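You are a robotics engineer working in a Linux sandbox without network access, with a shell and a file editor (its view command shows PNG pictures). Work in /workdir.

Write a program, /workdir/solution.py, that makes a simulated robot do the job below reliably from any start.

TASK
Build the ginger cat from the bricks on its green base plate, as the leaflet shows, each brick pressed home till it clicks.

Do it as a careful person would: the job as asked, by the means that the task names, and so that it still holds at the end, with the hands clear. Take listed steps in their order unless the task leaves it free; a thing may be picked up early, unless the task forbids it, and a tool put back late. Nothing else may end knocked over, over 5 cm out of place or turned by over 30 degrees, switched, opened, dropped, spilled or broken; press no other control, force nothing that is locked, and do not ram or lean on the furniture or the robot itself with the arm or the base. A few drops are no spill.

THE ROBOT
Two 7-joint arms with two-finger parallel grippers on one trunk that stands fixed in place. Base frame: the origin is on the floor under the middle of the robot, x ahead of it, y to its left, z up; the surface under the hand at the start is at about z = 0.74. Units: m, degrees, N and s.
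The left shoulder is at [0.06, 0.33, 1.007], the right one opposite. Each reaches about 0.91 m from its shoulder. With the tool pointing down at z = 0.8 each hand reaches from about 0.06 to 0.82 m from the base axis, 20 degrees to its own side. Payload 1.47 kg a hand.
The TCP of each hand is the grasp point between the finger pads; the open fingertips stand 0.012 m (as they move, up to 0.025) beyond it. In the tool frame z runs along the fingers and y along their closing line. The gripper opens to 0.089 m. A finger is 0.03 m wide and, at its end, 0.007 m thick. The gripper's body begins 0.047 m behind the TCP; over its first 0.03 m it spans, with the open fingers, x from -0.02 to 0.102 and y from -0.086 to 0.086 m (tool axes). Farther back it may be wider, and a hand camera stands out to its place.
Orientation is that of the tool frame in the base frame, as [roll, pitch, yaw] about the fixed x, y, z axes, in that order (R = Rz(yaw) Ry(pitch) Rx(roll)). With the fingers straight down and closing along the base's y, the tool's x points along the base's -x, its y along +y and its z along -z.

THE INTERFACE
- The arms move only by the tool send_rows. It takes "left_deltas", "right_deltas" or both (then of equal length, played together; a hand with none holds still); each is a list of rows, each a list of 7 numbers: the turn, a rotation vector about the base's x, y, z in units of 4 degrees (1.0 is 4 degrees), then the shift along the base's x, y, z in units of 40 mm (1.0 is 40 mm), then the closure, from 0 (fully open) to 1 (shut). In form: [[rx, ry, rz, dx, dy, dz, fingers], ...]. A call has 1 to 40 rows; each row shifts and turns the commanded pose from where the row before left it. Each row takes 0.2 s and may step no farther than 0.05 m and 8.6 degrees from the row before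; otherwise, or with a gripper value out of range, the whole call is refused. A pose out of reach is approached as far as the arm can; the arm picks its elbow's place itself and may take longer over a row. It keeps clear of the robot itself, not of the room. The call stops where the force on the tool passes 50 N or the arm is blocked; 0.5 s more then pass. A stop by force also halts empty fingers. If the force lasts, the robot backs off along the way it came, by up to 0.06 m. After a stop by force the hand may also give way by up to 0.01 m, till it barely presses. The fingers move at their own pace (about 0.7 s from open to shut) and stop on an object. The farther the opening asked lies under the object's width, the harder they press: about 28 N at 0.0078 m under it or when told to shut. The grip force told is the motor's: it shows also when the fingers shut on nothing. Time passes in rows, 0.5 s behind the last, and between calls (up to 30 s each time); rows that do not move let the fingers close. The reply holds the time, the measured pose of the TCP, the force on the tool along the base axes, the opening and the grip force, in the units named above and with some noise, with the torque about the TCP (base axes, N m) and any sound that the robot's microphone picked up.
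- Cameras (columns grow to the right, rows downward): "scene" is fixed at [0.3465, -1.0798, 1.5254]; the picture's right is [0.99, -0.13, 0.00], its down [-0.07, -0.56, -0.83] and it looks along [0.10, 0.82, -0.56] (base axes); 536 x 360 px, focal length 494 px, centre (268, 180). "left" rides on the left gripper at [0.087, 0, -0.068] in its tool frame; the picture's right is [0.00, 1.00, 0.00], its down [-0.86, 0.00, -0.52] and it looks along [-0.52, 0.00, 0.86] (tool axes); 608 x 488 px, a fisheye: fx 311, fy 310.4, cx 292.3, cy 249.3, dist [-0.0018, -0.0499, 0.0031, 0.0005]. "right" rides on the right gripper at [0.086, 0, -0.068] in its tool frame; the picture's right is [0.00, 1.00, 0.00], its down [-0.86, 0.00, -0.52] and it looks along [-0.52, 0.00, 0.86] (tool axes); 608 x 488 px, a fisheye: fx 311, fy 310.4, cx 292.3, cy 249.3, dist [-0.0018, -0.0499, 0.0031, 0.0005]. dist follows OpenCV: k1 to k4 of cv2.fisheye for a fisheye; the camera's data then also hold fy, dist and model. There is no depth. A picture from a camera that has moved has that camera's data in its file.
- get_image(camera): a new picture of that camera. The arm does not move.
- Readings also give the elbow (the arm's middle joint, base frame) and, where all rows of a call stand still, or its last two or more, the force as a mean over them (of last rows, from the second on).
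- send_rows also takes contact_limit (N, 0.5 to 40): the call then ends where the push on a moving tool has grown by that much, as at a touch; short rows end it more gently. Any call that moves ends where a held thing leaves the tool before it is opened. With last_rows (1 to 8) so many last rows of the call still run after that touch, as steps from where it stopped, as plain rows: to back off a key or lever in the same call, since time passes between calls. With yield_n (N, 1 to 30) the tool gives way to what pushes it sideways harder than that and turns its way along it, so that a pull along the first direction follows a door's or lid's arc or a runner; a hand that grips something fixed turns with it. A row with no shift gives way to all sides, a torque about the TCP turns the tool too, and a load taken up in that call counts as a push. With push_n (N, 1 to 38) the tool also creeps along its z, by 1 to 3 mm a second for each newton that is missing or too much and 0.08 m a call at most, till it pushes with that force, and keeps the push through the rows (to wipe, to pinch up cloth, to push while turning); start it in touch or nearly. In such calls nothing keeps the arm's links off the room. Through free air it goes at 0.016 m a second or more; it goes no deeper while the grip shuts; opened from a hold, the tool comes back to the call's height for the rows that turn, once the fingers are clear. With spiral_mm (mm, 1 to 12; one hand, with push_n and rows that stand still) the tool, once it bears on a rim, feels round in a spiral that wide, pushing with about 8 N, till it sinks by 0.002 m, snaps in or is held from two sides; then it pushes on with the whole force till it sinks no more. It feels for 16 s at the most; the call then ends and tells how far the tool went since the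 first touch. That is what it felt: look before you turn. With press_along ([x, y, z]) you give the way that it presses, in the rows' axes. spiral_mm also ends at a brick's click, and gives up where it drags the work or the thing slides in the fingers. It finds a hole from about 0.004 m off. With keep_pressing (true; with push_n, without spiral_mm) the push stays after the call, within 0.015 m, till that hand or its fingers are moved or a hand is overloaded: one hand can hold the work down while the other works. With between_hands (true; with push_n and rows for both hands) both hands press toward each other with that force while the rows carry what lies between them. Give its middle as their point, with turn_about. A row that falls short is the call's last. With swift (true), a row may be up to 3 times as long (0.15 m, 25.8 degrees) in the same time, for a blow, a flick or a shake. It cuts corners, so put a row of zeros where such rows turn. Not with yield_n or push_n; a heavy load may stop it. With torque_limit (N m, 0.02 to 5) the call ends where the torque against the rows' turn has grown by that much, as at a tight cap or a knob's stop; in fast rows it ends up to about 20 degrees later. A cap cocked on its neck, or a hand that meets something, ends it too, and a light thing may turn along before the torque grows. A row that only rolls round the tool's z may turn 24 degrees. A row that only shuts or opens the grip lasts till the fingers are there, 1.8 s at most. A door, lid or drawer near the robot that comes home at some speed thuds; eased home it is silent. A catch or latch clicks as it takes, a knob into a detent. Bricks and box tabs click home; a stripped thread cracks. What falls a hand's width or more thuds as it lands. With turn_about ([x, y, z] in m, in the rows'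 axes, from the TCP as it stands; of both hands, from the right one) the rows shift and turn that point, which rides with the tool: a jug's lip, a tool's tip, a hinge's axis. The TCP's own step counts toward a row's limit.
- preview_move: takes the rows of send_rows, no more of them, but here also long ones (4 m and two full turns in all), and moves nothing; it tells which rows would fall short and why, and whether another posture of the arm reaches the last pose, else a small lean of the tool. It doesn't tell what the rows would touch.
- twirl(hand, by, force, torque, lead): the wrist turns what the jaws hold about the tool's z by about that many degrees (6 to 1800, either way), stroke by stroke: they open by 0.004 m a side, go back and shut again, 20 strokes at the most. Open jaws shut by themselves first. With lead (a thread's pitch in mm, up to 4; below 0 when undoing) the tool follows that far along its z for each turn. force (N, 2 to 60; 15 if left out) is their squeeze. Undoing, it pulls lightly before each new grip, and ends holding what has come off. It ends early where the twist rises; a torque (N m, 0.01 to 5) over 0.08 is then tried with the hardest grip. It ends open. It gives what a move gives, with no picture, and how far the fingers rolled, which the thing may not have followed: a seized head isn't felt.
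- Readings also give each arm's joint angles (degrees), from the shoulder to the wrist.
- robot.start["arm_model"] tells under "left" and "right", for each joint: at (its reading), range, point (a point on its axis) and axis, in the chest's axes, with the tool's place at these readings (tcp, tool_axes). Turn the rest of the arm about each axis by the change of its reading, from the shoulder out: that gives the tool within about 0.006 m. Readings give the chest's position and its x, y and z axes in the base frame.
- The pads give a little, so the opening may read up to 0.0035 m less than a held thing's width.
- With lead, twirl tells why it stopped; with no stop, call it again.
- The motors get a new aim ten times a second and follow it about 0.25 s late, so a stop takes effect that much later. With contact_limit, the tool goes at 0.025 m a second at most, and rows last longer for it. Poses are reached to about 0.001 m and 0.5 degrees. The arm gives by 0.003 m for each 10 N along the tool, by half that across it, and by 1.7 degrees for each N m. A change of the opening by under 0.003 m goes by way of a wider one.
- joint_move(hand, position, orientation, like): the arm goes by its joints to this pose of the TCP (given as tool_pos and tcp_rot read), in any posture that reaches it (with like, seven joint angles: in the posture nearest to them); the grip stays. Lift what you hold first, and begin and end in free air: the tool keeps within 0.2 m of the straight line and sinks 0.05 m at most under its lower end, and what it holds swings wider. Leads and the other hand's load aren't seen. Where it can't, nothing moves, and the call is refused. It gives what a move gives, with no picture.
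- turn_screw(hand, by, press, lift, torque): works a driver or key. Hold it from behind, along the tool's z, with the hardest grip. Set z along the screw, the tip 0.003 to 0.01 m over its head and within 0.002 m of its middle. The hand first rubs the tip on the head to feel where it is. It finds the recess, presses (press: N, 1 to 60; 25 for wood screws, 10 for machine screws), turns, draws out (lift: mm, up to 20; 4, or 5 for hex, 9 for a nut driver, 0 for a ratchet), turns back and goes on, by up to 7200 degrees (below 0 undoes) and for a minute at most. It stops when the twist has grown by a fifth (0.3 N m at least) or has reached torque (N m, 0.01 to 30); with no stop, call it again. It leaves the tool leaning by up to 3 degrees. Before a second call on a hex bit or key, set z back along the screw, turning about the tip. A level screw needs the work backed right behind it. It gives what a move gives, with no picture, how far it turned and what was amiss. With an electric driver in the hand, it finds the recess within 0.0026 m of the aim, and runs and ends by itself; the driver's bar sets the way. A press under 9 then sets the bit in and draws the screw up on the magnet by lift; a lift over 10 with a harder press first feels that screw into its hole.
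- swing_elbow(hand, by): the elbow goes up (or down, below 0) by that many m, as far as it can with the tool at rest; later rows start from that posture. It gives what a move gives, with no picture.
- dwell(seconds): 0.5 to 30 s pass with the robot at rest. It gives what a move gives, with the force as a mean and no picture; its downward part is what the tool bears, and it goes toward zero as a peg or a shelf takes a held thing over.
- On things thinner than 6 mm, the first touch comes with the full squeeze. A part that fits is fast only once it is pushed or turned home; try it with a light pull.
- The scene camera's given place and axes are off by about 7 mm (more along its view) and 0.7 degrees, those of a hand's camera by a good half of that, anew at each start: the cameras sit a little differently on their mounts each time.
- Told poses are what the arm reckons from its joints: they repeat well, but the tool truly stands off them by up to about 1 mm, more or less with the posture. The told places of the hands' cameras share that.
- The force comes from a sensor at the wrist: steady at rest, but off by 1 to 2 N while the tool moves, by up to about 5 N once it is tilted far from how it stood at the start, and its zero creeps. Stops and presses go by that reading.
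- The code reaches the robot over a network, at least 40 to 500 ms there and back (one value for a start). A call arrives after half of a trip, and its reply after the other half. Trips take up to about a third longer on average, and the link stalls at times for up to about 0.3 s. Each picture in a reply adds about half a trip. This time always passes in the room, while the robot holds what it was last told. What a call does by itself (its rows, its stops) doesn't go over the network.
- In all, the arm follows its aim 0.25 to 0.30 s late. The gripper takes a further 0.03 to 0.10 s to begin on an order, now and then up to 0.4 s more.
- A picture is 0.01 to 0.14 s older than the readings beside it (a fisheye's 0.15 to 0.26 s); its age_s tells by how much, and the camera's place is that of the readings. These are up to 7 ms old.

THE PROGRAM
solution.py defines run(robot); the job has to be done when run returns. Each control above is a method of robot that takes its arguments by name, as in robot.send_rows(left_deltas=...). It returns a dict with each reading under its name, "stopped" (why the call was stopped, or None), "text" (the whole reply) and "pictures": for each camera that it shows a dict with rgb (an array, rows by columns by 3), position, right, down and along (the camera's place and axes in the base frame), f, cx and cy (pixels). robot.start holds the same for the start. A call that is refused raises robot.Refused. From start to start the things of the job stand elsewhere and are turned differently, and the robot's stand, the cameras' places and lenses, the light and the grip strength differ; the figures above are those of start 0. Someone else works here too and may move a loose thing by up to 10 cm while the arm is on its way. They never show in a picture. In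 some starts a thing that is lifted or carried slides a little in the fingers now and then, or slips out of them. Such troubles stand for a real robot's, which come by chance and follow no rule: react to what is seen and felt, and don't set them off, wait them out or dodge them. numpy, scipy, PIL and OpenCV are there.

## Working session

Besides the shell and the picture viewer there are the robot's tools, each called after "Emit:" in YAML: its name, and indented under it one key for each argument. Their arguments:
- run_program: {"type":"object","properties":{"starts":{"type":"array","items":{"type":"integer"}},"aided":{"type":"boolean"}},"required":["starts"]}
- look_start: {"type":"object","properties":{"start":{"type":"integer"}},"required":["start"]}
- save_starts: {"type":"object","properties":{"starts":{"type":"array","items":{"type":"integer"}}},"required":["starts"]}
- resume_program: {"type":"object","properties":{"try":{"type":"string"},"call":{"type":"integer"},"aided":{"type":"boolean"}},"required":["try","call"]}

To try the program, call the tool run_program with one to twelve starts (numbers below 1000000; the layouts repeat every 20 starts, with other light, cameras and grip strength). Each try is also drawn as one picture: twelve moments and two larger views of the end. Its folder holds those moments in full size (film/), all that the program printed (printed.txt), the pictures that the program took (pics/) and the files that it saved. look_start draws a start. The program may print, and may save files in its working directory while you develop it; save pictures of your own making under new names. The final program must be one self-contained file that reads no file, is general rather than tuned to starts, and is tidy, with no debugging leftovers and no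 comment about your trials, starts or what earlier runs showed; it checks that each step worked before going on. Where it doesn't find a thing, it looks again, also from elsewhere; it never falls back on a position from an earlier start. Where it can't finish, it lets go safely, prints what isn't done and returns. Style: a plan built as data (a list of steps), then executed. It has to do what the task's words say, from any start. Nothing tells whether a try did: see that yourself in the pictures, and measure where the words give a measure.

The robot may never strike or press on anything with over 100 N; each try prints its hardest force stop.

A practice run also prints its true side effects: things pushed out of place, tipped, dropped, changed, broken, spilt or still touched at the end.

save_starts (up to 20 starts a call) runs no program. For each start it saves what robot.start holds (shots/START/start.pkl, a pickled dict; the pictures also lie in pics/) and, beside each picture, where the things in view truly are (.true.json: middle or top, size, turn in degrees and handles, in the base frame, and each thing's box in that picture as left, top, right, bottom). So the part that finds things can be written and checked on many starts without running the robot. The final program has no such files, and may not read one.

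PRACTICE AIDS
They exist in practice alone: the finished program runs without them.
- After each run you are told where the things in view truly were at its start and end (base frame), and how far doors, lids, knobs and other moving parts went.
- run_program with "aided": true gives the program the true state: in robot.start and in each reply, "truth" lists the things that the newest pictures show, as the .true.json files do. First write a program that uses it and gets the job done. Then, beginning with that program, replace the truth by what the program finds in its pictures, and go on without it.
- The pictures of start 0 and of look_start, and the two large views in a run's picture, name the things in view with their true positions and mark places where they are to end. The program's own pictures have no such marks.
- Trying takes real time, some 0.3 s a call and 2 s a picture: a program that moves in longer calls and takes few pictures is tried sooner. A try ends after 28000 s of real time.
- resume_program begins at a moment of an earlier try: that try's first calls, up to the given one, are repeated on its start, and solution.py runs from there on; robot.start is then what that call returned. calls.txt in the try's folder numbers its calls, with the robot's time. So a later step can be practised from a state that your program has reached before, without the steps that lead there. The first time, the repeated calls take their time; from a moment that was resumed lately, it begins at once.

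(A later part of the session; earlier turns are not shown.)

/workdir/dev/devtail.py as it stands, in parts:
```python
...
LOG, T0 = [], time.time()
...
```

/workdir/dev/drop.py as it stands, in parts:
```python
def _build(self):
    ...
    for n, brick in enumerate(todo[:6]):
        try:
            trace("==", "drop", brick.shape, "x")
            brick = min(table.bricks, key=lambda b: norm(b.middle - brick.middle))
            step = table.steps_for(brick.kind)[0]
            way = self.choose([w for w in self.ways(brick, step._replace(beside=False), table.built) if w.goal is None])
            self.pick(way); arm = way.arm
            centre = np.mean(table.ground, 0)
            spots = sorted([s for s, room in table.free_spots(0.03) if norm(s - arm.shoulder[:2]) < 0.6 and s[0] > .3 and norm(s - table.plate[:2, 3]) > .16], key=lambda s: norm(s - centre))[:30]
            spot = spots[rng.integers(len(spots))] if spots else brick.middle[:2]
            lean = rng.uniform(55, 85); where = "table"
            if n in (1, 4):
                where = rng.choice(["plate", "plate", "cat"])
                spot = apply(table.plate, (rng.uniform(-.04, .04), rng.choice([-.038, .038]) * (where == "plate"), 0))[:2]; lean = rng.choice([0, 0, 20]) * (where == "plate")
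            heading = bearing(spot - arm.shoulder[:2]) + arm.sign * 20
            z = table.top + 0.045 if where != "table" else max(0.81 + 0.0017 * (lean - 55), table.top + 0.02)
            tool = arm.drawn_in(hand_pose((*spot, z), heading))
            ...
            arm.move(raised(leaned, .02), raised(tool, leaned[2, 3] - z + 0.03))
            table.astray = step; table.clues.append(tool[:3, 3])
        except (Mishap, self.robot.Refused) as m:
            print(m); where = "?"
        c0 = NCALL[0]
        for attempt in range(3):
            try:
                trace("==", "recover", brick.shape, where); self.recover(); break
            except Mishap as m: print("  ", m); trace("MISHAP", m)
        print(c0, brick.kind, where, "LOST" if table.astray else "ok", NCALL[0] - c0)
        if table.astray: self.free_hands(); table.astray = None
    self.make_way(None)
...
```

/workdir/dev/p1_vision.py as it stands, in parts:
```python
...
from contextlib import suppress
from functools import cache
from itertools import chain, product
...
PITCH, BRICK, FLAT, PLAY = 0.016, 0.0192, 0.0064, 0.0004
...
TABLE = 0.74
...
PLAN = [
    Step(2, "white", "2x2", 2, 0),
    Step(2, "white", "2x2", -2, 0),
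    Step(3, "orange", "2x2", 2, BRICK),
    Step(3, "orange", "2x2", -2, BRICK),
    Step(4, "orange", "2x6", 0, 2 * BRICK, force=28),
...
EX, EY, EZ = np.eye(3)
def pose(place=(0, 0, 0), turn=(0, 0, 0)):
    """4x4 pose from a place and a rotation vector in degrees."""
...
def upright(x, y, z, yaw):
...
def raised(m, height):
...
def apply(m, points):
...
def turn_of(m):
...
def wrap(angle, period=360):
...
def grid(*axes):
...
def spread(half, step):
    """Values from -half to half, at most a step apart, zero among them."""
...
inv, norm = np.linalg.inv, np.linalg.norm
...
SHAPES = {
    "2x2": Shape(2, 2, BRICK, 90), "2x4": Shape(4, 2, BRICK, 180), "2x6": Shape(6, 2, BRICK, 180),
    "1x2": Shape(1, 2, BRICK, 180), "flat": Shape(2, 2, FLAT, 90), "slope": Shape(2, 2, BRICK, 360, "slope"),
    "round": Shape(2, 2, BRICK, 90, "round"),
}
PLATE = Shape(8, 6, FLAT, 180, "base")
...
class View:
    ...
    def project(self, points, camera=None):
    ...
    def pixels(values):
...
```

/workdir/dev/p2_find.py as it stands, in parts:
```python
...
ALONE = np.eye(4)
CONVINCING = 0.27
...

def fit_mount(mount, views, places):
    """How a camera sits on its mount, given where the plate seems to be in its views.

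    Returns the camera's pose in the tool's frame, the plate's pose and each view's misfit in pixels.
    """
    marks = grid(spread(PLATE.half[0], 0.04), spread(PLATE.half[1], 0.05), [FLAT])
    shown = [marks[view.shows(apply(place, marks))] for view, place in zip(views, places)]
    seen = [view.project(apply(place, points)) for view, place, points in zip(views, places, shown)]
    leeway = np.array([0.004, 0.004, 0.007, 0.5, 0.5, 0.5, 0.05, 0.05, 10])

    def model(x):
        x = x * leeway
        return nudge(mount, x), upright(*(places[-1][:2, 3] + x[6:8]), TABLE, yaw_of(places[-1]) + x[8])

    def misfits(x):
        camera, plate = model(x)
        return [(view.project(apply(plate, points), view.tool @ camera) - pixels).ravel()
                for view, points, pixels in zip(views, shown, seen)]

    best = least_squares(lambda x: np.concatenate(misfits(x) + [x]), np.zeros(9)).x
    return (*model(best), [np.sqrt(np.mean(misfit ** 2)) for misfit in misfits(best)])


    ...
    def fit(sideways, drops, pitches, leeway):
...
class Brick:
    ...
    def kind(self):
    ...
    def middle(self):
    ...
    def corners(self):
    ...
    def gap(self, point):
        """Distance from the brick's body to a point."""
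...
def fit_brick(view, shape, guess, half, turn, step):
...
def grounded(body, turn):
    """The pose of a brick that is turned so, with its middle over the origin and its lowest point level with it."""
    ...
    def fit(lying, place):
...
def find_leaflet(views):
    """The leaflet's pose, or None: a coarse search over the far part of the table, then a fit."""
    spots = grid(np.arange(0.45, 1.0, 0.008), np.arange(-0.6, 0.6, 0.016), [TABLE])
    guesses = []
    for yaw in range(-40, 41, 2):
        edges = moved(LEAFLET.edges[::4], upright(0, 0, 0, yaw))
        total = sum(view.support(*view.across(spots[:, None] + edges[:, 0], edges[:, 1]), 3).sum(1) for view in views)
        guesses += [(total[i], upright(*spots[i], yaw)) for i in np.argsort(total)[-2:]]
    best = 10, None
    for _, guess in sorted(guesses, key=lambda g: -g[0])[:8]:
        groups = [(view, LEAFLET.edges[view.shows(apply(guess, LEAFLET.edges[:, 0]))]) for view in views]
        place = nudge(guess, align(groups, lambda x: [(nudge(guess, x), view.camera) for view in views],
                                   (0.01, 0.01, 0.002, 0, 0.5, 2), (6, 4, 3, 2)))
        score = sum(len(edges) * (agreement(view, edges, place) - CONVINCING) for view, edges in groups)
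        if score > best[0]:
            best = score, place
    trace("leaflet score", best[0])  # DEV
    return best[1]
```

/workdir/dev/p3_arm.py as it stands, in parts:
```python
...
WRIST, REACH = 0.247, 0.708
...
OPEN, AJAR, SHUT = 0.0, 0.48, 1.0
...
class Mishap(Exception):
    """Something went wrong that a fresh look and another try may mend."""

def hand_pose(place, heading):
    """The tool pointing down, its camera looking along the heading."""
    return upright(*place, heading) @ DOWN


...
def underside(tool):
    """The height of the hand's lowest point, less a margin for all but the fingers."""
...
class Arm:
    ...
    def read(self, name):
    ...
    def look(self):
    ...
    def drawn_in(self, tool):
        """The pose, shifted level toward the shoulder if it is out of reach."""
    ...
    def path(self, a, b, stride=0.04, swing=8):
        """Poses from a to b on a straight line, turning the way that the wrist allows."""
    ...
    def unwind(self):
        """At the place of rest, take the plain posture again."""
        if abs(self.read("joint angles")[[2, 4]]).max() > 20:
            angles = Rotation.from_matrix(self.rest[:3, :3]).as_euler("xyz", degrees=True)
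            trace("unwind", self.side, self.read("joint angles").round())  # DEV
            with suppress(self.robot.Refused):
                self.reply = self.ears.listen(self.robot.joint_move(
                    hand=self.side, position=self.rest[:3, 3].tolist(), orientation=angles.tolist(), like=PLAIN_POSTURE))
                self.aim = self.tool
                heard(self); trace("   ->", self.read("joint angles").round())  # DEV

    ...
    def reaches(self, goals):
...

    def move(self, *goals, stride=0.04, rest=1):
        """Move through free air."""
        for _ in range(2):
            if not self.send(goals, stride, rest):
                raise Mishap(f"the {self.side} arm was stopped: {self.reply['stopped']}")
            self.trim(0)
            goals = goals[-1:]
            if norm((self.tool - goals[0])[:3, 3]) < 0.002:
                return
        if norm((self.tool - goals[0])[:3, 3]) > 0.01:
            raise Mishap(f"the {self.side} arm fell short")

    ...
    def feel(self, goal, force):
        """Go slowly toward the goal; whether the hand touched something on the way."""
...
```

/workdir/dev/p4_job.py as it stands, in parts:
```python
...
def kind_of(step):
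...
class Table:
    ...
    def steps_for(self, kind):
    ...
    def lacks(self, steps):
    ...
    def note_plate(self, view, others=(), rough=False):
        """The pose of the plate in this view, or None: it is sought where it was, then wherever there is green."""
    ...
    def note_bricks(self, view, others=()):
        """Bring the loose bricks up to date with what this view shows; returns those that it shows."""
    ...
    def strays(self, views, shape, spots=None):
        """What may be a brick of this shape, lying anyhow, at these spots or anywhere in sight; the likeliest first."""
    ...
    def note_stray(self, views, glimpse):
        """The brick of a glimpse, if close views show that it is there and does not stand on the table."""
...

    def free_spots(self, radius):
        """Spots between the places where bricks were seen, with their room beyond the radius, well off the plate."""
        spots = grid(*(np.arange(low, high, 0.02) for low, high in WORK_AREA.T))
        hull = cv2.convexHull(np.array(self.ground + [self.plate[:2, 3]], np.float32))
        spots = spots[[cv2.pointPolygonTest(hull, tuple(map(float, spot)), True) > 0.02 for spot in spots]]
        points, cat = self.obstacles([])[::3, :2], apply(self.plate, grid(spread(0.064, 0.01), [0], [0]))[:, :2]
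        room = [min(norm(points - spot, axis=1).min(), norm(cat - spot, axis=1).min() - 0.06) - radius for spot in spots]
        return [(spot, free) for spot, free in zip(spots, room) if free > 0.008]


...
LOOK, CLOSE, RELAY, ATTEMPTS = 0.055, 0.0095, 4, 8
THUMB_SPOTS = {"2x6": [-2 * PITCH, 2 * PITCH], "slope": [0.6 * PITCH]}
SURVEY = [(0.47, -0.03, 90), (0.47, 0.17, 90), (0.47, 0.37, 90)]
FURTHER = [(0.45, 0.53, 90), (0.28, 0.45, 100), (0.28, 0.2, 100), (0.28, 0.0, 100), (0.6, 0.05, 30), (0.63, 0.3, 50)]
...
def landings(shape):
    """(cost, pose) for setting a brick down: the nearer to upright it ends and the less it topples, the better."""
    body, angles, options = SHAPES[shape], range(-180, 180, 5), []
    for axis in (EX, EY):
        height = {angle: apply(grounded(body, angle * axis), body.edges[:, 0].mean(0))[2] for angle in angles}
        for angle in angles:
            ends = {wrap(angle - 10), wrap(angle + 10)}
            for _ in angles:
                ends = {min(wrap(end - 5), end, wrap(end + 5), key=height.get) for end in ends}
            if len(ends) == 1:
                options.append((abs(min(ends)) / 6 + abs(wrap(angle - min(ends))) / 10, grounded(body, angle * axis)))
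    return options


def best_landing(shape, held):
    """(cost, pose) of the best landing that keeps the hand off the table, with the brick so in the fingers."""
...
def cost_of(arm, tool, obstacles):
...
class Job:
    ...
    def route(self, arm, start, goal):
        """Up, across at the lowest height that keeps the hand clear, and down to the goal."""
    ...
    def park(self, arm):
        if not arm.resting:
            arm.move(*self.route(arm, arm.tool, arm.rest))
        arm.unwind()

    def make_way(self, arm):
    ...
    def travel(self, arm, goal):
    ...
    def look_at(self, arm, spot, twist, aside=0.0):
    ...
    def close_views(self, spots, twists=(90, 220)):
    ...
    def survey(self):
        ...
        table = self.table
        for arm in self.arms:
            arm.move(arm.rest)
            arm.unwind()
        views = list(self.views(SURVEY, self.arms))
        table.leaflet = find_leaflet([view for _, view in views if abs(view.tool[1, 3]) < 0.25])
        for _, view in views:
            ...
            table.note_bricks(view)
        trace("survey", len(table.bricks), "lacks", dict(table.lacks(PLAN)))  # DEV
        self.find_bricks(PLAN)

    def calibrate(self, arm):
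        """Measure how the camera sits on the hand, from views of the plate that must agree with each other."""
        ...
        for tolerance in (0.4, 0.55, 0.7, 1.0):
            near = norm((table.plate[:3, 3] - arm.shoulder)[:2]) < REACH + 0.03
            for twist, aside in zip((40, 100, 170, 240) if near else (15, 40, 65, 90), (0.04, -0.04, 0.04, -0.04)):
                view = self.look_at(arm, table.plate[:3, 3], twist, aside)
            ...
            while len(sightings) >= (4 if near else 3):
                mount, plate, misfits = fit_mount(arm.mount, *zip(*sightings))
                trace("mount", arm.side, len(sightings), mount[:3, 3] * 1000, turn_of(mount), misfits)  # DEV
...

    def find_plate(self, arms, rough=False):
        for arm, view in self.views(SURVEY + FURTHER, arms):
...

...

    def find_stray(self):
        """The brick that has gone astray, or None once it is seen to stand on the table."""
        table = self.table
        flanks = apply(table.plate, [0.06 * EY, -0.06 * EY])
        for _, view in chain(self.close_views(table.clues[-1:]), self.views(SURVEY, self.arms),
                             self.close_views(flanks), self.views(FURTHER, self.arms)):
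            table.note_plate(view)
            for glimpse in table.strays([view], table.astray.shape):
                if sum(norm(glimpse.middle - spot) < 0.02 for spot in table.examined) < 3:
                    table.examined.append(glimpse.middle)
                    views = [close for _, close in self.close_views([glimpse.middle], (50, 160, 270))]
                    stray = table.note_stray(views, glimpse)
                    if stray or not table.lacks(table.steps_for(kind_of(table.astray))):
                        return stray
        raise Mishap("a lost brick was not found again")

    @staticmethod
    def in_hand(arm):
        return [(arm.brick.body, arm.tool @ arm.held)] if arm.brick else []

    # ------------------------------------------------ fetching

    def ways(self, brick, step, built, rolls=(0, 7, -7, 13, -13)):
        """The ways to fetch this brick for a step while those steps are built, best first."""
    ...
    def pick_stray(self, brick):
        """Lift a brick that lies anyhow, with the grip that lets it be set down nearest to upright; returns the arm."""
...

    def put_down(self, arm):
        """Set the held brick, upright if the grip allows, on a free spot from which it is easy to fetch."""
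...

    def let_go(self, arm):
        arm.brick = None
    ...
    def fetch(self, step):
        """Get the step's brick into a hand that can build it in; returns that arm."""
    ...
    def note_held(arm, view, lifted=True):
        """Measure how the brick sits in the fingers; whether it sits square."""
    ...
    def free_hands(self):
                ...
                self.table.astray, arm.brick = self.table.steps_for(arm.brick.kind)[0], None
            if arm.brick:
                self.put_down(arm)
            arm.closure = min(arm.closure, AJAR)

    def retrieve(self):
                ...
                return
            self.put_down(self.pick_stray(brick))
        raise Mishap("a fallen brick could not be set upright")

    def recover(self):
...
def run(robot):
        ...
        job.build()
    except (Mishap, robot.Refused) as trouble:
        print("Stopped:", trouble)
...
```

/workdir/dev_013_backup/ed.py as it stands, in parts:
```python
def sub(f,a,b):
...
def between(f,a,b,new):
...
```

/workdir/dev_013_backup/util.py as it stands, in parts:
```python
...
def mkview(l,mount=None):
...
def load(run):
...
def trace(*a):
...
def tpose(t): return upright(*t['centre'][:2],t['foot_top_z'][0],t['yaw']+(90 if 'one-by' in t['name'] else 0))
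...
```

```bash
cd /workdir; python - <<'E'
import sys; sys.path.insert(0,'dev')
from ed import *
f='dev/p2_find.py'
sub(f,'''def fit_mount(mount, views, places):
    """How a camera sits on its mount, given where the plate seems to be in its views.

    Returns the camera's pose in the tool's frame, the plate's pose and each view's misfit in pixels.
    """
    marks = grid(spread(PLATE.half[0], 0.04), spread(PLATE.half[1], 0.05), [FLAT])
''','''def fit_mount(mount, body, views, places):
    """How a camera sits on its mount, given where a body on the table seems to be in its views.

    Returns the camera's pose in the tool's frame, the body's pose and each view's misfit in pixels.
    """
    marks = grid(spread(body.half[0], 0.04), spread(body.half[1], 0.05), [body.height])
''')
sub(f,'''        camera, plate = model(x)
        return [(view.project(apply(plate, points)''','''        camera, place = model(x)
        return [(view.project(apply(place, points)''')
f='dev/p3_arm.py'
sub(f,'''def hand_pose(''','''class Hopeless(Exception):
    """The job cannot be finished."""


def hand_pose(''')
sub(f,'''        if abs(self.read("joint angles")[[2, 4]]).max() > 20:
''','''        if abs(self.read("joint angles")[[2, 4]]).max() > 20 or not self.resting:
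''')
f='dev/p4_job.py'
sub(f,'fit_mount(arm.mount, *zip(*sightings))','fit_mount(arm.mount, PLATE, *zip(*sightings))')
sub(f,'''        if not arm.resting:
            arm.move(*self.route(arm, arm.tool, arm.rest))
        arm.unwind()
''','''        if not arm.resting:
            arm.move(*self.route(arm, arm.tool, arm.rest), leeway=0.15)
        arm.unwind()
''')
sub('dev/p3_arm.py','''    def move(self, *goals, stride=0.04, rest=1):
        """Move through free air."""''','''    def move(self, *goals, stride=0.04, rest=1, leeway=0.01):
        """Move through free air; it is a mishap to end farther than the leeway from the last goal."""''')
sub('dev/p3_arm.py','[:3, 3]) > 0.01:\n            raise','[:3, 3]) > leeway:\n            raise')
sub(f,'''        trace("survey", len''','''        for arm in self.arms:
            if not self.near_plate(arm):
                self.calibrate_on_brick(arm)
        trace("survey", len''')
sub(f,'''            near = norm((table.plate[:3, 3] - arm.shoulder)[:2]) < REACH + 0.03
''','''            near = self.near_plate(arm)
''')
sub(f,'''    def calibrate(self, arm):''','''    def near_plate(self, arm):
        return norm((self.table.plate[:3, 3] - arm.shoulder)[:2]) < REACH + 0.03

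    def calibrate(self, arm):''')
sub(f,'''    def find_plate(self''','''    def calibrate_on_brick(self, arm):
        """Improve the calibration of a camera that sees the plate only from afar, by views all round a brick."""
        for brick in sorted(self.table.bricks, key=lambda b: abs(norm(b.middle[:2] - arm.shoulder[:2]) - 0.42) - b.agreement / 3)[:3]:
            views = [self.look_at(arm, brick.middle, twist, aside) for twist, aside in zip((40, 110, 180, 250), SIDESTEPS)]
            fits = [fit_brick(view, brick.shape, brick.place, 0.014, 360, 0.0014) for view in views]
            mount, _, misfits = fit_mount(arm.mount, brick.body, views, [fit.place for fit in fits])
            trace("mount on brick", arm.side, brick.kind, (mount - arm.mount)[:3, 3] * 1000, turn_of(inv(arm.mount) @ mount), misfits, [f.agreement for f in fits])  # DEV
            if max(misfits) < 0.7 and min(fit.agreement for fit in fits) > CONVINCING:
                arm.mount = mount
                return

    def find_plate(self''')
sub(f,'(15, 40, 65, 90), (0.04, -0.04, 0.04, -0.04)):','(15, 40, 65, 90), SIDESTEPS):')
sub(f,'SURVEY = [','SIDESTEPS = (0.04, -0.04, 0.04, -0.04)\nSURVEY = [')
between(f,'    def find_stray(self):','    @staticmethod\n    def in_hand','''    def find_stray(self):
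        """The brick that has gone astray, or None once it is seen to stand on the table."""
        table = self.table
        for twists in ((90, 220), (30, 155, 280)):
            flanks = apply(table.plate, [0.06 * EY, -0.06 * EY])
            for _, view in chain(self.close_views(table.clues[-1:], twists), self.views(SURVEY, self.arms),
                                 self.close_views(flanks, twists), self.views(FURTHER, self.arms)):
                table.note_plate(view)
                for glimpse in table.strays([view], table.astray.shape):
                    if sum(norm(glimpse.middle - spot) < 0.02 for spot in table.examined) < 3:
                        table.examined.append(glimpse.middle)
                        views = [close for _, close in self.close_views([glimpse.middle], (50, 160, 270))]
                        stray = table.note_stray(views, glimpse)
                        if stray or not table.lacks(table.steps_for(kind_of(table.astray))):
                            return stray
                        table.examined += [glimpse.middle] * 2
            table.examined = []
        raise Hopeless(f"a {table.astray.colour} {table.astray.shape} brick is nowhere to be seen")

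''')
sub(f,'''                options.append((abs(min(ends)) / 6 + abs(wrap(angle - min(ends))) / 10, grounded(body, angle * axis)))
''','''                end = ends.pop()
                lying, resting = grounded(body, angle * axis), grounded(body, end * axis)
                pivot = body.corners[apply(lying, body.corners)[:, 2].argmin()]
                shift = (apply(resting, pivot) - apply(lying, pivot)) * (1, 1, 0)
                options.append((abs(end) / 6 + abs(wrap(angle - end)) / 10, pose(shift) @ lying))
''')
sub(f,'"""(cost, pose) for setting a brick down: the nearer to upright it ends and the less it topples, the better."""','''"""(cost, pose) for setting a brick down so that it comes to rest over the origin.

    The nearer to upright it ends and the less it topples, the better.
    """''')
between(f,'    def put_down(self','    def let_go(','''    def places_for(self, arm):
        """Free places for the held brick, upright if the grip allows; first those from which it is easy to fetch."""
        table, brick = self.table, copy(arm.brick)
        step, obstacles, options = table.steps_for(brick.kind)[0], table.obstacles(table.built), []
        lying = best_landing(brick.shape, arm.held)[1] if table.astray else ALONE

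        def promise(entry):
            spot, room = entry
            far = max(norm(spot - each.shoulder[:2]) for each in self.arms)
            return min(room - norm(brick.body.half), 0.035) - 0.3 * max(far - 0.6, 0)

        for (spot, _), yaw in product(sorted(table.free_spots(), key=promise)[::-3], range(0, 360, 45)):
            brick.place = upright(*spot, TABLE, yaw)
            cost = cost_of(arm, brick.place @ lying @ inv(arm.held), obstacles)
            if cost < np.inf and brick.gap(obstacles).min() > 0.008:
                onward = min([way.cost for way in self.ways(brick, step, PLAN, [0])] + [100])
                options.append((cost + onward, brick.place @ lying))
                if len(options) == 32:
                    break
        return [place for _, place in sorted(options, key=lambda option: option[0])]

    def put_down(self, arm):
        """Set the held brick on a free place, or else back where it was."""
        table, brick, former = self.table, copy(arm.brick), arm.brick.place
        for place in self.places_for(arm) + [former]:
            brick.place, tool = place, place @ inv(arm.held)
            if not arm.reaches(self.route(arm, arm.tool, tool)):
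                continue
            self.travel(arm, arm.drawn_in(raised(tool, LOOK)))
            if not table.astray:
                view = arm.look()
                self.note_held(arm, view)
                table.note_bricks(view, self.in_hand(arm))
            if place is not former and brick.gap(table.obstacles(table.built)).min() < 0.006:
                continue
            trace("put down", arm.side, brick.kind, place[:2, 3], "FORMER" * (place is former), "tilt", np.degrees(np.arccos(min(place[2, 2], 1))), "tool z", tool[:3, 2], arm.read("joint angles").round())  # DEV
            tool = place @ inv(arm.held)
            arm.move(raised(tool, 0.03), stride=0.02)
            arm.feel(raised(tool, -min(0.002, underside(tool) - TABLE)), 4)
            if table.astray:
                table.clues.append(brick.middle)
            else:
                table.bricks.append(brick)
            self.let_go(arm)
            return
        raise Mishap("there is no free place for the brick")

''')
sub('dev/p1_vision.py','from functools','from copy import copy\nfrom functools')
between(f,'    def free_spots(self','        spots = grid','''    def free_spots(self):
        """Spots between the places where bricks were seen, well off the cat, each with the room round it."""
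''')
sub(f,''' - 0.06) - radius for spot in spots]
        return [(spot, free) for spot, free in zip(spots, room) if free > 0.008]''',''' - 0.06) for spot in spots]
        return [(spot, free) for spot, free in zip(spots, room) if free > 0.028]''')
sub(f,'''            if arm.brick:
                self.put_down(arm)
            arm.closure = min(arm.closure, AJAR)
''','''            if arm.wound_up:
                self.park(arm)
            if arm.brick:
                self.put_down(arm)
            arm.closure = min(arm.closure, AJAR)
''')
sub(f,'''            self.put_down(self.pick_stray(brick))
''','''            self.put_down(self.pick_stray(brick))
            self.free_hands()
''')
sub(f,'''    except (Mishap, robot.Refused) as trouble:''','''    except (Mishap, Hopeless, robot.Refused) as trouble:''')
f='dev/drop.py'
sub(f,'table.free_spots(0.03) if norm','table.free_spots() if room > .04 and norm')
sub(f,'''            except Mishap as m: print("  ", m); trace("MISHAP", m)
''','''            except Mishap as m: print("  ", m); trace("MISHAP", m)
            except Hopeless as m: print("  ", m); break
''')
sub(f,'if table.astray: self.free_hands(); table.astray = None','if table.astray or time.time() - T0 > 1800: break')
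E
cat > dev/t27.py <<'E'
from util import *
L=load('019_start13')
def errs(M,ls):
    out=[]
    for l in ls:
        v=mkview(l,M)
        for t in l['truth']:
            if 'tilt' in t and t['tilt']==0 and kind(t)[1]=='2x2' and abs(t['foot_top_z'][0]-.74)<.001 and norm((v.eye-t['centre'])[:2])<.12:
                b=fit_brick(v,'2x2',tpose(t),.012,360,.0014)
                if b.agreement>.4 and b.score>20: out.append(((b.place-tpose(t))[:3,3]@v.tool[:3,:3])[:2]*1000)
    return np.array(out)
ls=[l for l in L if l['hand']=='left']
M=ls[-1]['mount']; test=ls[8:40]
e=errs(M,test); print('before',len(e),e.mean(0),e.std(0))
cal=[L[i] for i in (58,59,60,57)]
t=min((t for t in cal[0]['truth'] if kind(t)==('orange','2x2')),key=lambda t:norm(np.array(t['centre'][:2])-(.426,.088)))
V=[mkview(l) for l in cal]; F=[fit_brick(v,'2x2',tpose(t),.014,360,.0014) for v in V]
M2,p,mis=fit_mount(M,SHAPES['2x2'],V,[f.place for f in F]); print([f.agreement for f in F],mis,p[:3,3],t['centre'],(M2-M)[:3,3]*1000)
e=errs(M2,test); print('after',len(e),e.mean(0),e.std(0))
E
cd dev; OMP_NUM_THREADS=1 timeout 400 python t27.py; grep -h " mount " ../runs/019_start13/trace.txt
```

```text
before 31 [-3.357  3.513] [0.398 0.484]
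[0.6119884252548218, 0.6039117574691772, 0.6670237183570862, 0.685581386089325] [np.float64(0.14155609358512347), np.float64(0.17041089963714592), np.float64(0.11990524337183141), np.float64(0.1304611970920012)] [0.426 0.088 0.74 ] [0.426, 0.088, 0.752] [ 2.644 -2.669  0.74 ]
after 31 [-0.152 -0.04 ] [0.327 0.339]
26/9 mount left 3 [90.82 2.79 -76.58] [-24.87 -24.50 88.53] (0.387 0.608 0.335)
34/13 mount left 5 [90.90 2.58 -76.95] [-24.90 -24.53 88.68] (0.275 0.346 0.271 0.642 0.278)
34/13 mount left 4 [90.33 2.21 -76.50] [-24.92 -24.45 87.67] (0.222 0.259 0.217 0.29)
44/17 mount right 4 [81.56 -1.32 -65.29] [-24.68 -24.71 87.50] (0.0666 0.124 0.0693 0.045)
```

```bash
cd /workdir; ls dev keep runs | head -120; wc -l dev/p*.py; cat dev/build.py
```

```text
dev:
M9.pkl
build.py
col1.py
col_0.pkl
col_008_start0.pkl
col_008_start1.pkl
col_008_start10.pkl
col_008_start11.pkl
col_008_start14.pkl
col_008_start15.pkl
col_008_start2.pkl
col_008_start3.pkl
col_008_start5.pkl
col_008_start6.pkl
col_013_start100.pkl
col_013_start101.pkl
col_013_start102.pkl
col_013_start103.pkl
col_013_start105.pkl
col_013_start108.pkl
col_013_start109.pkl
col_013_start111.pkl
col_1.pkl
col_10.pkl
col_11.pkl
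col_12.pkl
col_13.pkl
col_14.pkl
col_15.pkl
col_16.pkl
col_17.pkl
col_18.pkl
col_19.pkl
col_2.pkl
col_200.pkl
col_201.pkl
col_202.pkl
col_203.pkl
col_204.pkl
col_205.pkl
col_206.pkl
col_207.pkl
col_208.pkl
col_209.pkl
col_210.pkl
col_211.pkl
col_212.pkl
col_213.pkl
col_214.pkl
col_215.pkl
col_216.pkl
col_217.pkl
col_218.pkl
col_219.pkl
col_3.pkl
col_4.pkl
col_5.pkl
col_6.pkl
col_7.pkl
col_8.pkl
col_9.pkl
colutil.py
devtail.py
drop.py
ed.py
exphead.py
geo.py
leaf.py
leaf0.png
leaf1.png
leaf2.png
mkcol.py
mounts.pkl
p1_vision.py
p2_find.py
p3_arm.py
p4_job.py
presses.py
stiff.py
sumr.py
t1.py
t10.py
t11.py
t12.py
t13.py
t14.py
t15.py
t16.py
t17.py
t18.py
t19.py
t2.py
t20.py
t21.py
t22.py
t23.py
t24.py
t25.py
t26.py
t27.py
t3.py
t4.py
t5.py
t6.py
t7.py
t8.py
t9.py
util.py

keep:
p1_vision.py
p2_find.py
p3_arm.py
p4_job.py

runs:
002_start8
003_start8
004_start9
  392 dev/p1_vision.py
  391 dev/p2_find.py
  223 dev/p3_arm.py
  799 dev/p4_job.py
   25 dev/presses.py
 1830 total
"""build.py [final] | build.py resume RUN CALL | build.py extra.py"""
import sys,glob,pickle
src="\n\n".join(open(f).read().rstrip("\n")+"\n" for f in sorted(glob.glob('/workdir/dev/p[0-9]_*.py')))
args=sys.argv[1:]
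if 'final' in args: src="".join(l for l in src.splitlines(True) if not l.rstrip().endswith('# DEV'))
else:
    src+=open('/workdir/dev/devtail.py').read()
    if args[:1]==['resume']:
        S=pickle.load(open(f'/workdir/runs/{args[1]}/states.pkl','rb'))
        src+=f'''
def _survey(self):
    s = pickle.loads({S[int(args[2])]!r})
    def brick(d):
        if d is None: return None
        b = Brick.__new__(Brick); vars(b).update(d, body=SHAPES[d["shape"]]); return b
    vars(self.table).update(s["table"], built=PLAN[:s["table"]["built"]], bricks=[brick(d) for d in s["table"]["bricks"]])
    self.table.astray = self.table.astray and Step(*self.table.astray)
    for a, d in zip(self.arms, s["arms"]): vars(a).update(d, brick=brick(d["brick"]))
    self.ears.home = s["home"]
    NCALL[0] = {int(args[2])}
Job.survey = _survey
'''
        args=args[3:]
    for f in args: src+=open(f).read()
compile(src,'solution.py','exec');open('/workdir/solution.py','w').write(src);print(len(src.splitlines()),'lines')
```

```bash
cd /workdir; sed -n 1,420p dev/p4_job.py
```

```text
# ---------------------------------------------------------------------------------------------------- what is known

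def name_of(step):
    return f"{step.colour} {step.shape} of panel {step.panel}"


def kind_of(step):
    return step.colour, step.shape


def seat_of(step):
    """The pose of a step's brick in the plate's frame."""
    return upright(step.along * PITCH, 0, FLAT + step.height, step.turn)


def parts_of(steps):
    return [(PLATE, ALONE)] + [(SHAPES[step.shape], seat_of(step)) for step in steps]


class Table:
    """What the pictures have shown: the plate (its x toward the cat's head), the leaflet and the loose bricks.

    ground: spots where bricks have lain, so that there is table; clues: spots where one went missing; astray: the
    step whose brick is lost and may lie anyhow; examined: spots where it seemed to be.
    """

    def __init__(self):
        self.plate = self.leaflet = self.astray = None
        self.built, self.bricks, self.ground, self.clues, self.examined = [], [], [], [], []

    @property
    def top(self):
        """The height of the highest stud."""
        return TABLE + STUD_HEIGHT + max([BRICK] + [m[2, 3] + shape.height for shape, m in parts_of(self.built)])

    def model(self, steps):
        return [] if self.plate is None else [(shape, self.plate @ m) for shape, m in parts_of(steps)]

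    @property
    def backdrop(self):
        return [] if self.leaflet is None else [(LEAFLET, self.leaflet)]

    def obstacles(self, steps, without=None):
        """Points on everything that stands on the table once these steps are built."""
        things = self.model(steps) + [(brick.body, brick.place) for brick in self.bricks if brick is not without]
        points = [apply(m, shape.edges[::2, 0]) for shape, m in things] + [np.zeros((0, 3))]
        return np.concatenate(points + [apply(m, leaflet.points) for leaflet, m in self.backdrop])

    def steps_for(self, kind):
        return [step for step in PLAN[len(self.built):] if kind_of(step) == kind]

    def lacks(self, steps):
        return Counter(map(kind_of, steps)) - Counter(brick.kind for brick in self.bricks if brick.sure)

    def doubts(self):
        """The bricks whose colour is unclear, or of whose kind there are more than the plan has left."""
        spare = Counter(brick.kind for brick in self.bricks) - Counter(map(kind_of, PLAN[len(self.built):]))
        return [brick for brick in self.bricks if spare[brick.kind] or not brick.sure]

    def stock(self, step):
        return [brick for brick in self.bricks if brick.kind == kind_of(step) and brick.sure]

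    def note_plate(self, view, others=(), rough=False):
        """The pose of the plate in this view, or None: it is sought where it was, then wherever there is green."""
        parts = parts_of(self.built)
        fits = [] if self.plate is None else [fit_model(view, parts, self.plate, others, rough)]
        if rough or not fits or fits[0][1] < 0.4:
            guess = guess_plate(view)
            if guess is not None:
                guesses = turned(guess, (0, 180))
                if self.plate is not None:
                    guesses.sort(key=lambda g: -g[:3, 0] @ self.plate[:3, 0])
                fits.append(fit_model(view, parts, guesses[0], others, rough))
        place, quality = max(fits, key=lambda fit: fit[1], default=(None, 0))
        trace("plate", [f[1] for f in fits], None if place is None else (place[:3, 3] * 1000, yaw_of(place), turn_of(upright(0, 0, 0, -yaw_of(place)) @ place)[:2]))  # DEV
        if quality < CONVINCING or (quality < 0.36 and norm((view.eye - place[:3, 3])[:2]) > 0.17):
            return None
        self.plate = upright(*place[:2, 3], TABLE, yaw_of(place))
        return place

    def note_bricks(self, view, others=()):
        """Bring the loose bricks up to date with what this view shows; returns those that it shows."""
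        solids = self.model(self.built) + list(others)

        def in_sight(brick):
            return not any(shape.hides(m, view.eye, brick.corners).mean() > 0.2 for shape, m in solids[1:])

        def plain(brick):
            sight = view.eye - brick.middle
            return view.shows(brick.corners).all() and norm(sight[:2]) < 0.8 * sight[2] and in_sight(brick)

        seen = list(filter(in_sight, find_bricks(view, solids + self.backdrop)))
        for old in list(self.bricks):
            rivals = [new for new in seen if new.overlaps(old)]
            if not rivals and not plain(old):
                continue
            for new in rivals:
                if new.shape == old.shape and norm(new.middle - old.middle) < 0.008:
                    new.votes = old.votes = {colour: new.votes[colour] + 0.7 * old.votes[colour] for colour in COLOURS}
            if rivals and all(new.distance > 0.22 and new.score < old.score for new in rivals):
                seen = [new for new in seen if new not in rivals]
            else:
                if not rivals or rivals[0].kind != old.kind: trace("dropped from the map", old.kind, old.middle, [r.kind for r in rivals])  # DEV
                self.bricks.remove(old)
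        self.bricks += seen
        self.ground += [brick.middle[:2] for brick in seen if brick.agreement > 0.4]
        return seen

    def strays(self, views, shape, spots=None):
        """What may be a brick of this shape, lying anyhow, at these spots or anywhere in sight; the likeliest first."""
        model, doubts = self.model(self.built), self.doubts()
        known = [(brick.body, brick.place) for brick in self.bricks if brick not in doubts]
        spots = spots or stray_spots(views[0], model, known + self.backdrop)
        fits = list(fit_strays(views, shape, spots, model + known))
        fits = [a for a in fits if a is best_of(b for b in fits if a.overlaps(b))]
        trace("strays", len(views), [(b.middle, round(np.degrees(np.arccos(b.place[2, 2]))), b.agreement, round(b.score)) for b in fits], "of", len(spots))  # DEV
        return sorted(fits, key=lambda brick: -brick.score)

    def note_stray(self, views, glimpse):
        """The brick of a glimpse, if close views show that it is there and does not stand on the table."""
        self.note_plate(views[-1])
        levels = TABLE, max(TABLE + FLAT + STUD_HEIGHT, glimpse.points[:, 2].min())
        stray = best_of(self.strays(views, glimpse.shape, [(*glimpse.middle[:2], z) for z in levels]))
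        seen = [brick for view in views for brick in self.note_bricks(view)]
        if stray is None or stray.stands or stray.score < sum(brick.score for brick in seen if brick.overlaps(stray)):
            return None
        self.bricks = [brick for brick in self.bricks if not brick.overlaps(stray)]
        self.clues.append(stray.middle)
        stray.votes = {colour: 10 * (colour == self.astray.colour) for colour in COLOURS}
        return stray

    def free_spots(self):
        """Spots between the places where bricks were seen, well off the cat, each with the room round it."""
        spots = grid(*(np.arange(low, high, 0.02) for low, high in WORK_AREA.T))
        hull = cv2.convexHull(np.array(self.ground + [self.plate[:2, 3]], np.float32))
        spots = spots[[cv2.pointPolygonTest(hull, tuple(map(float, spot)), True) > 0.02 for spot in spots]]
        points, cat = self.obstacles([])[::3, :2], apply(self.plate, grid(spread(0.064, 0.01), [0], [0]))[:, :2]
        room = [min(norm(points - spot, axis=1).min(), norm(cat - spot, axis=1).min() - 0.06) for spot in spots]
        return [(spot, free) for spot, free in zip(spots, room) if free > 0.028]


# ---------------------------------------------------------------------------------------------------- the job

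# A way to fetch a brick: grip is the tool's pose in the brick's frame, pick its pose on the table, and goal its pose
# at the seat, or None if the brick first goes to a better place.
Way = namedtuple("Way", "cost arm brick grip pick goal")
LOOK, CLOSE, RELAY, ATTEMPTS = 0.055, 0.0095, 4, 8
THUMB_SPOTS = {"2x6": [-2 * PITCH, 2 * PITCH], "slope": [0.6 * PITCH]}
SIDESTEPS = (0.04, -0.04, 0.04, -0.04)
SURVEY = [(0.47, -0.03, 90), (0.47, 0.17, 90), (0.47, 0.37, 90)]
FURTHER = [(0.45, 0.53, 90), (0.28, 0.45, 100), (0.28, 0.2, 100), (0.28, 0.0, 100), (0.6, 0.05, 30), (0.63, 0.3, 50)]


def ranked(ways):
    return sorted((way for way in ways if way.cost < np.inf), key=lambda way: way.cost)


def grips_for(step):
    """(cost, grip) for a step's brick: across the cat's width, the fingers clear of its neighbour and its seat."""
    body = SHAPES[step.shape]
    for heading in (0, 180):
        for pitch in (0, 8, -8, 16, -16):
            dip = 0.015 * np.sin(np.radians(abs(pitch)))
            height = dip + (0.0065 if step.height == 0 else 0.2 * body.height)
            along = -np.cos(np.radians(step.turn)) * step.beside * (0.018 + dip - body.half[0])
            if height < body.height - 0.002:
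                yield (pitch / 8) ** 2, pose((along, 0, height), (0, pitch, 0)) @ hand_pose((0, 0, finger_reach(0.032)), heading)


def rolled(grip, roll):
    """The grip with the hand leaning sideways, to reach farther or past something."""
    lean = pose((0, 0, 0.02), (roll, 0, 0)) @ pose((0, 0, -0.02))
    return raised(grip @ lean, 0.016 * np.sin(np.radians(abs(roll))))


def picks_of(brick, grip):
    return [place @ grip for place in turned(brick.place, range(0, 360, brick.body.symmetry))]


def stray_grips(brick):
    """(cost, tool) for the grips from above on a brick that lies anyhow."""
    body, points = brick.body, brick.points
    low, high = points[:, 2].min(), points[:, 2].max()
    inner = grid(*(np.arange(start + 0.001, end, 0.002) for start, end in zip(body.corners.min(0), body.corners.max(0))))
    inner = apply(brick.place, inner[(inner @ body.planes[:, :3].T < body.planes[:, 3]).all(1)])
    middle, reach = apply(brick.place, body.middle + STUD_HEIGHT / 2 * EZ), finger_reach(0.032)
    for closing in [*brick.place[:3, :3].T, *-brick.place[:3, :3].T]:
        width = np.ptp(points @ closing)
        if abs(closing[2]) > 0.45 or width > 0.035:
            continue
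        square = hand_pose(middle, bearing(closing) - 90) @ pose(turn=-np.degrees(np.arcsin(closing[2])) * EX)
        for along, pitch, depth in product(spread(0.018, 0.006), (0, 12, -12, 25, -25, 45, 60), (0.026, 0.014)):
            tool = square @ pose((along, 0, middle[2] + depth - high), (0, pitch, 0)) @ pose(-reach * EZ)
            tool = raised(tool, max(low + 0.002 - underside(tool), 0))
            x, _, z = apply(inv(tool), inner).T
            area = np.sum((abs(x) < 0.015) & (z < reach)) * 0.002 ** 3 / width
            if area > 50e-6 and z.min() > -0.035:
                yield 200e-6 / area + (pitch / 40) ** 2, tool


@cache
def landings(shape):
    """(cost, pose) for setting a brick down so that it comes to rest over the origin.

    The nearer to upright it ends and the less it topples, the better.
    """
    body, angles, options = SHAPES[shape], range(-180, 180, 5), []
    for axis in (EX, EY):
        height = {angle: apply(grounded(body, angle * axis), body.edges[:, 0].mean(0))[2] for angle in angles}
        for angle in angles:
            ends = {wrap(angle - 10), wrap(angle + 10)}
            for _ in angles:
                ends = {min(wrap(end - 5), end, wrap(end + 5), key=height.get) for end in ends}
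            if len(ends) == 1:
                end = ends.pop()
                lying, resting = grounded(body, angle * axis), grounded(body, end * axis)
                pivot = body.corners[apply(lying, body.corners)[:, 2].argmin()]
                shift = (apply(resting, pivot) - apply(lying, pivot)) * (1, 1, 0)
                options.append((abs(end) / 6 + abs(wrap(angle - end)) / 10, pose(shift) @ lying))
    return options


def best_landing(shape, held):
    """(cost, pose) of the best landing that keeps the hand off the table, with the brick so in the fingers."""
    grip, options = inv(held), [(np.inf, ALONE)]
    for cost, lying in landings(shape):
        tool = lying @ grip
        if tool[2, 2] < -0.33:
            fall = max(0.0005 - underside(tool), 0)
            if fall < 0.012:
                options.append((cost + fall / 0.003 + 2 * (1 + tool[2, 2]), raised(lying, fall)))
    return min(options, key=lambda option: option[0])


def cost_of(arm, tool, obstacles):
    strain = arm.strain(tool)
    if strain == np.inf:
        return strain
    room = clearance(tool, obstacles)
    return strain + (max(0.012 - room, 0) / 0.005) ** 2 if room > 0.0015 else np.inf


class Job:
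    def __init__(self, robot):
        self.robot, self.table, self.ears = robot, Table(), Ears()
        self.arms = [Arm(robot, self.ears, side) for side in ("right", "left")]

    # ------------------------------------------------ moving

    def route(self, arm, start, goal):
        """Up, across at the lowest height that keeps the hand clear, and down to the goal."""
        obstacles, top = self.table.obstacles(self.table.built)[::2], self.table.top
        lowest = max(start[2, 3], goal[2, 3], top + 0.044)

        def clear(tool):
            hangs = arm.brick and apply(tool @ arm.held, arm.brick.body.corners)[:, 2].min() < top + 0.008
            return clearance(tool, obstacles) > 0.01 and not hangs

        for z in np.arange(lowest, max(lowest, 1.06) + 0.01, 0.02):
            up, over = (arm.drawn_in(raised(end, z - end[2, 3])) for end in (start, goal))
            if all(map(clear, arm.path(up, over, 0.02, 10))):
                break
        return [up, over, goal]

    def park(self, arm):
        if not arm.resting:
            arm.move(*self.route(arm, arm.tool, arm.rest), leeway=0.15)
        arm.unwind()

    def make_way(self, arm):
        for other in self.arms:
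            if other is not arm:
                self.park(other)

    def travel(self, arm, goal):
        self.make_way(arm)
        arm.move(*self.route(arm, arm.aim, goal), rest=2)
        arm.raise_elbow()
        arm.trim(0.12)

    def look_from(self, arm, place, heading):
        """A view from near this pose: within reach, and raised if the hand would touch something there."""
        tool = arm.drawn_in(hand_pose((*place[:2], max(place[2], self.table.top + 0.07)), heading))
        obstacles = self.table.obstacles(self.table.built)
        while clearance(tool, obstacles) < 0.025:
            tool = arm.drawn_in(raised(tool, 0.02))
        self.travel(arm, tool)
        return arm.look()

    def look_at(self, arm, spot, twist, aside=0.0):
        heading = bearing(spot[:2] - arm.shoulder[:2]) + arm.sign * twist
        return self.look_from(arm, apply(upright(*spot[:2], TABLE, heading), (0.03, aside, 0.15)), heading)

    def close_views(self, spots, twists=(90, 220)):
        for spot in spots:
            arm = min(self.arms, key=lambda arm: norm(spot[:2] - arm.shoulder[:2]))
            for twist in twists:
                yield arm, self.look_at(arm, spot, twist)

    def views(self, spots, arms):
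        for arm in arms:
            for x, y, heading in spots:
                yield arm, self.look_from(arm, (x, arm.sign * y, 0.94), arm.sign * heading)

    # ------------------------------------------------ looking

    def survey(self):
        """Find the leaflet and the plate, calibrate both cameras and map the bricks."""
        table = self.table
        for arm in self.arms:
            arm.move(arm.rest)
            arm.unwind()
        views = list(self.views(SURVEY, self.arms))
        table.leaflet = find_leaflet([view for _, view in views if abs(view.tool[1, 3]) < 0.25])
        for _, view in views:
            table.note_plate(view, rough=True)
        if table.plate is None:
            self.find_plate(self.arms, rough=True)
        for arm in reversed(self.arms):
            self.calibrate(arm)
        table.plate = min(turned(table.plate, (0, 180)),
                          key=lambda plate: min(norm(apply(plate, 0.05 * EX) - arm.shoulder) for arm in self.arms))
        for arm, view in views:
            view.camera = view.tool @ arm.mount
            table.note_bricks(view)
        for arm in self.arms:
            if not self.near_plate(arm):
                self.calibrate_on_brick(arm)
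        trace("survey", len(table.bricks), "lacks", dict(table.lacks(PLAN)))  # DEV
        self.find_bricks(PLAN)

    def near_plate(self, arm):
        return norm((self.table.plate[:3, 3] - arm.shoulder)[:2]) < REACH + 0.03

    def calibrate(self, arm):
        """Measure how the camera sits on the hand, from views of the plate that must agree with each other."""
        table, sightings = self.table, []
        for tolerance in (0.4, 0.55, 0.7, 1.0):
            near = self.near_plate(arm)
            for twist, aside in zip((40, 100, 170, 240) if near else (15, 40, 65, 90), SIDESTEPS):
                view = self.look_at(arm, table.plate[:3, 3], twist, aside)
                place = table.note_plate(view, rough=True)
                if place is not None:
                    sightings.append((view, place))
            if len(sightings) < 2:
                self.find_plate([arm], rough=True)
            while len(sightings) >= (4 if near else 3):
                mount, plate, misfits = fit_mount(arm.mount, PLATE, *zip(*sightings))
                trace("mount", arm.side, len(sightings), mount[:3, 3] * 1000, turn_of(mount), misfits)  # DEV
                if max(misfits) < tolerance:
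                    arm.mount, table.plate = mount, plate
                    return
                del sightings[np.argmax(misfits) if max(misfits) < 3 else 0]
        raise Mishap(f"the {arm.side} camera could not be calibrated")

    def calibrate_on_brick(self, arm):
        """Improve the calibration of a camera that sees the plate only from afar, by views all round a brick."""
        for brick in sorted(self.table.bricks, key=lambda b: abs(norm(b.middle[:2] - arm.shoulder[:2]) - 0.42) - b.agreement / 3)[:3]:
            views = [self.look_at(arm, brick.middle, twist, aside) for twist, aside in zip((40, 110, 180, 250), SIDESTEPS)]
            fits = [fit_brick(view, brick.shape, brick.place, 0.014, 360, 0.0014) for view in views]
            mount, _, misfits = fit_mount(arm.mount, brick.body, views, [fit.place for fit in fits])
            trace("mount on brick", arm.side, brick.kind, (mount - arm.mount)[:3, 3] * 1000, turn_of(inv(arm.mount) @ mount), misfits, [f.agreement for f in fits])  # DEV
            if max(misfits) < 0.7 and min(fit.agreement for fit in fits) > CONVINCING:
                arm.mount = mount
                return

    def find_plate(self, arms, rough=False):
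        for arm, view in self.views(SURVEY + FURTHER, arms):
            if self.table.note_plate(view, self.in_hand(arm), rough) is not None:
                return
        raise Mishap("the base plate was not found")

    def find_bricks(self, steps):
        """Look from further places till the bricks of these steps are known."""
        spots = self.table.clues[:-3:-1] + [brick.middle for brick in self.table.doubts()]
        views = chain(self.close_views(spots), self.views(FURTHER, self.arms), self.views(SURVEY, self.arms))
        while self.table.lacks(steps):
            _, view = next(views, (None, None))
            if view is None:
                return
            self.table.note_plate(view)
            self.table.note_bricks(view)

    def find_stray(self):
        """The brick that has gone astray, or None once it is seen to stand on the table."""
        table = self.table
        for twists in ((90, 220), (30, 155, 280)):
            flanks = apply(table.plate, [0.06 * EY, -0.06 * EY])
            for _, view in chain(self.close_views(table.clues[-1:], twists), self.views(SURVEY, self.arms),
                                 self.close_views(flanks, twists), self.views(FURTHER, self.arms)):
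                table.note_plate(view)
                for glimpse in table.strays([view], table.astray.shape):
                    if sum(norm(glimpse.middle - spot) < 0.02 for spot in table.examined) < 3:
                        table.examined.append(glimpse.middle)
                        views = [close for _, close in self.close_views([glimpse.middle], (50, 160, 270))]
                        stray = table.note_stray(views, glimpse)
                        if stray or not table.lacks(table.steps_for(kind_of(table.astray))):
                            return stray
                        table.examined += [glimpse.middle] * 2
            table.examined = []
        raise Hopeless(f"a {table.astray.colour} {table.astray.shape} brick is nowhere to be seen")

    @staticmethod
    def in_hand(arm):
        return [(arm.brick.body, arm.tool @ arm.held)] if arm.brick else []

    # ------------------------------------------------ fetching

    def ways(self, brick, step, built, rolls=(0, 7, -7, 13, -13)):
        """The ways to fetch this brick for a step while those steps are built, best first."""
        obstacles = self.table.obstacles(built, brick)
        obstacles = obstacles[norm(obstacles[:, :2] - brick.middle[:2], axis=1) < 0.2]
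        leaflet = np.zeros((0, 3)) if self.table.leaflet is None else apply(self.table.leaflet, LEAFLET.points)
        seat, ways = self.table.plate @ seat_of(step), []
        options = [(arm, grip, cost, cost_of(arm, seat @ grip, leaflet)) for arm in self.arms for cost, grip in grips_for(step)]
        easiest = min(grip_cost + seat_cost for _, _, grip_cost, seat_cost in options)
        for (arm, square, grip_cost, seat_cost), roll in product(options, rolls):
            grip = rolled(square, roll)
            for pick in picks_of(brick, grip):
                cost = grip_cost + (roll / 5) ** 2 + cost_of(arm, pick, obstacles)
```

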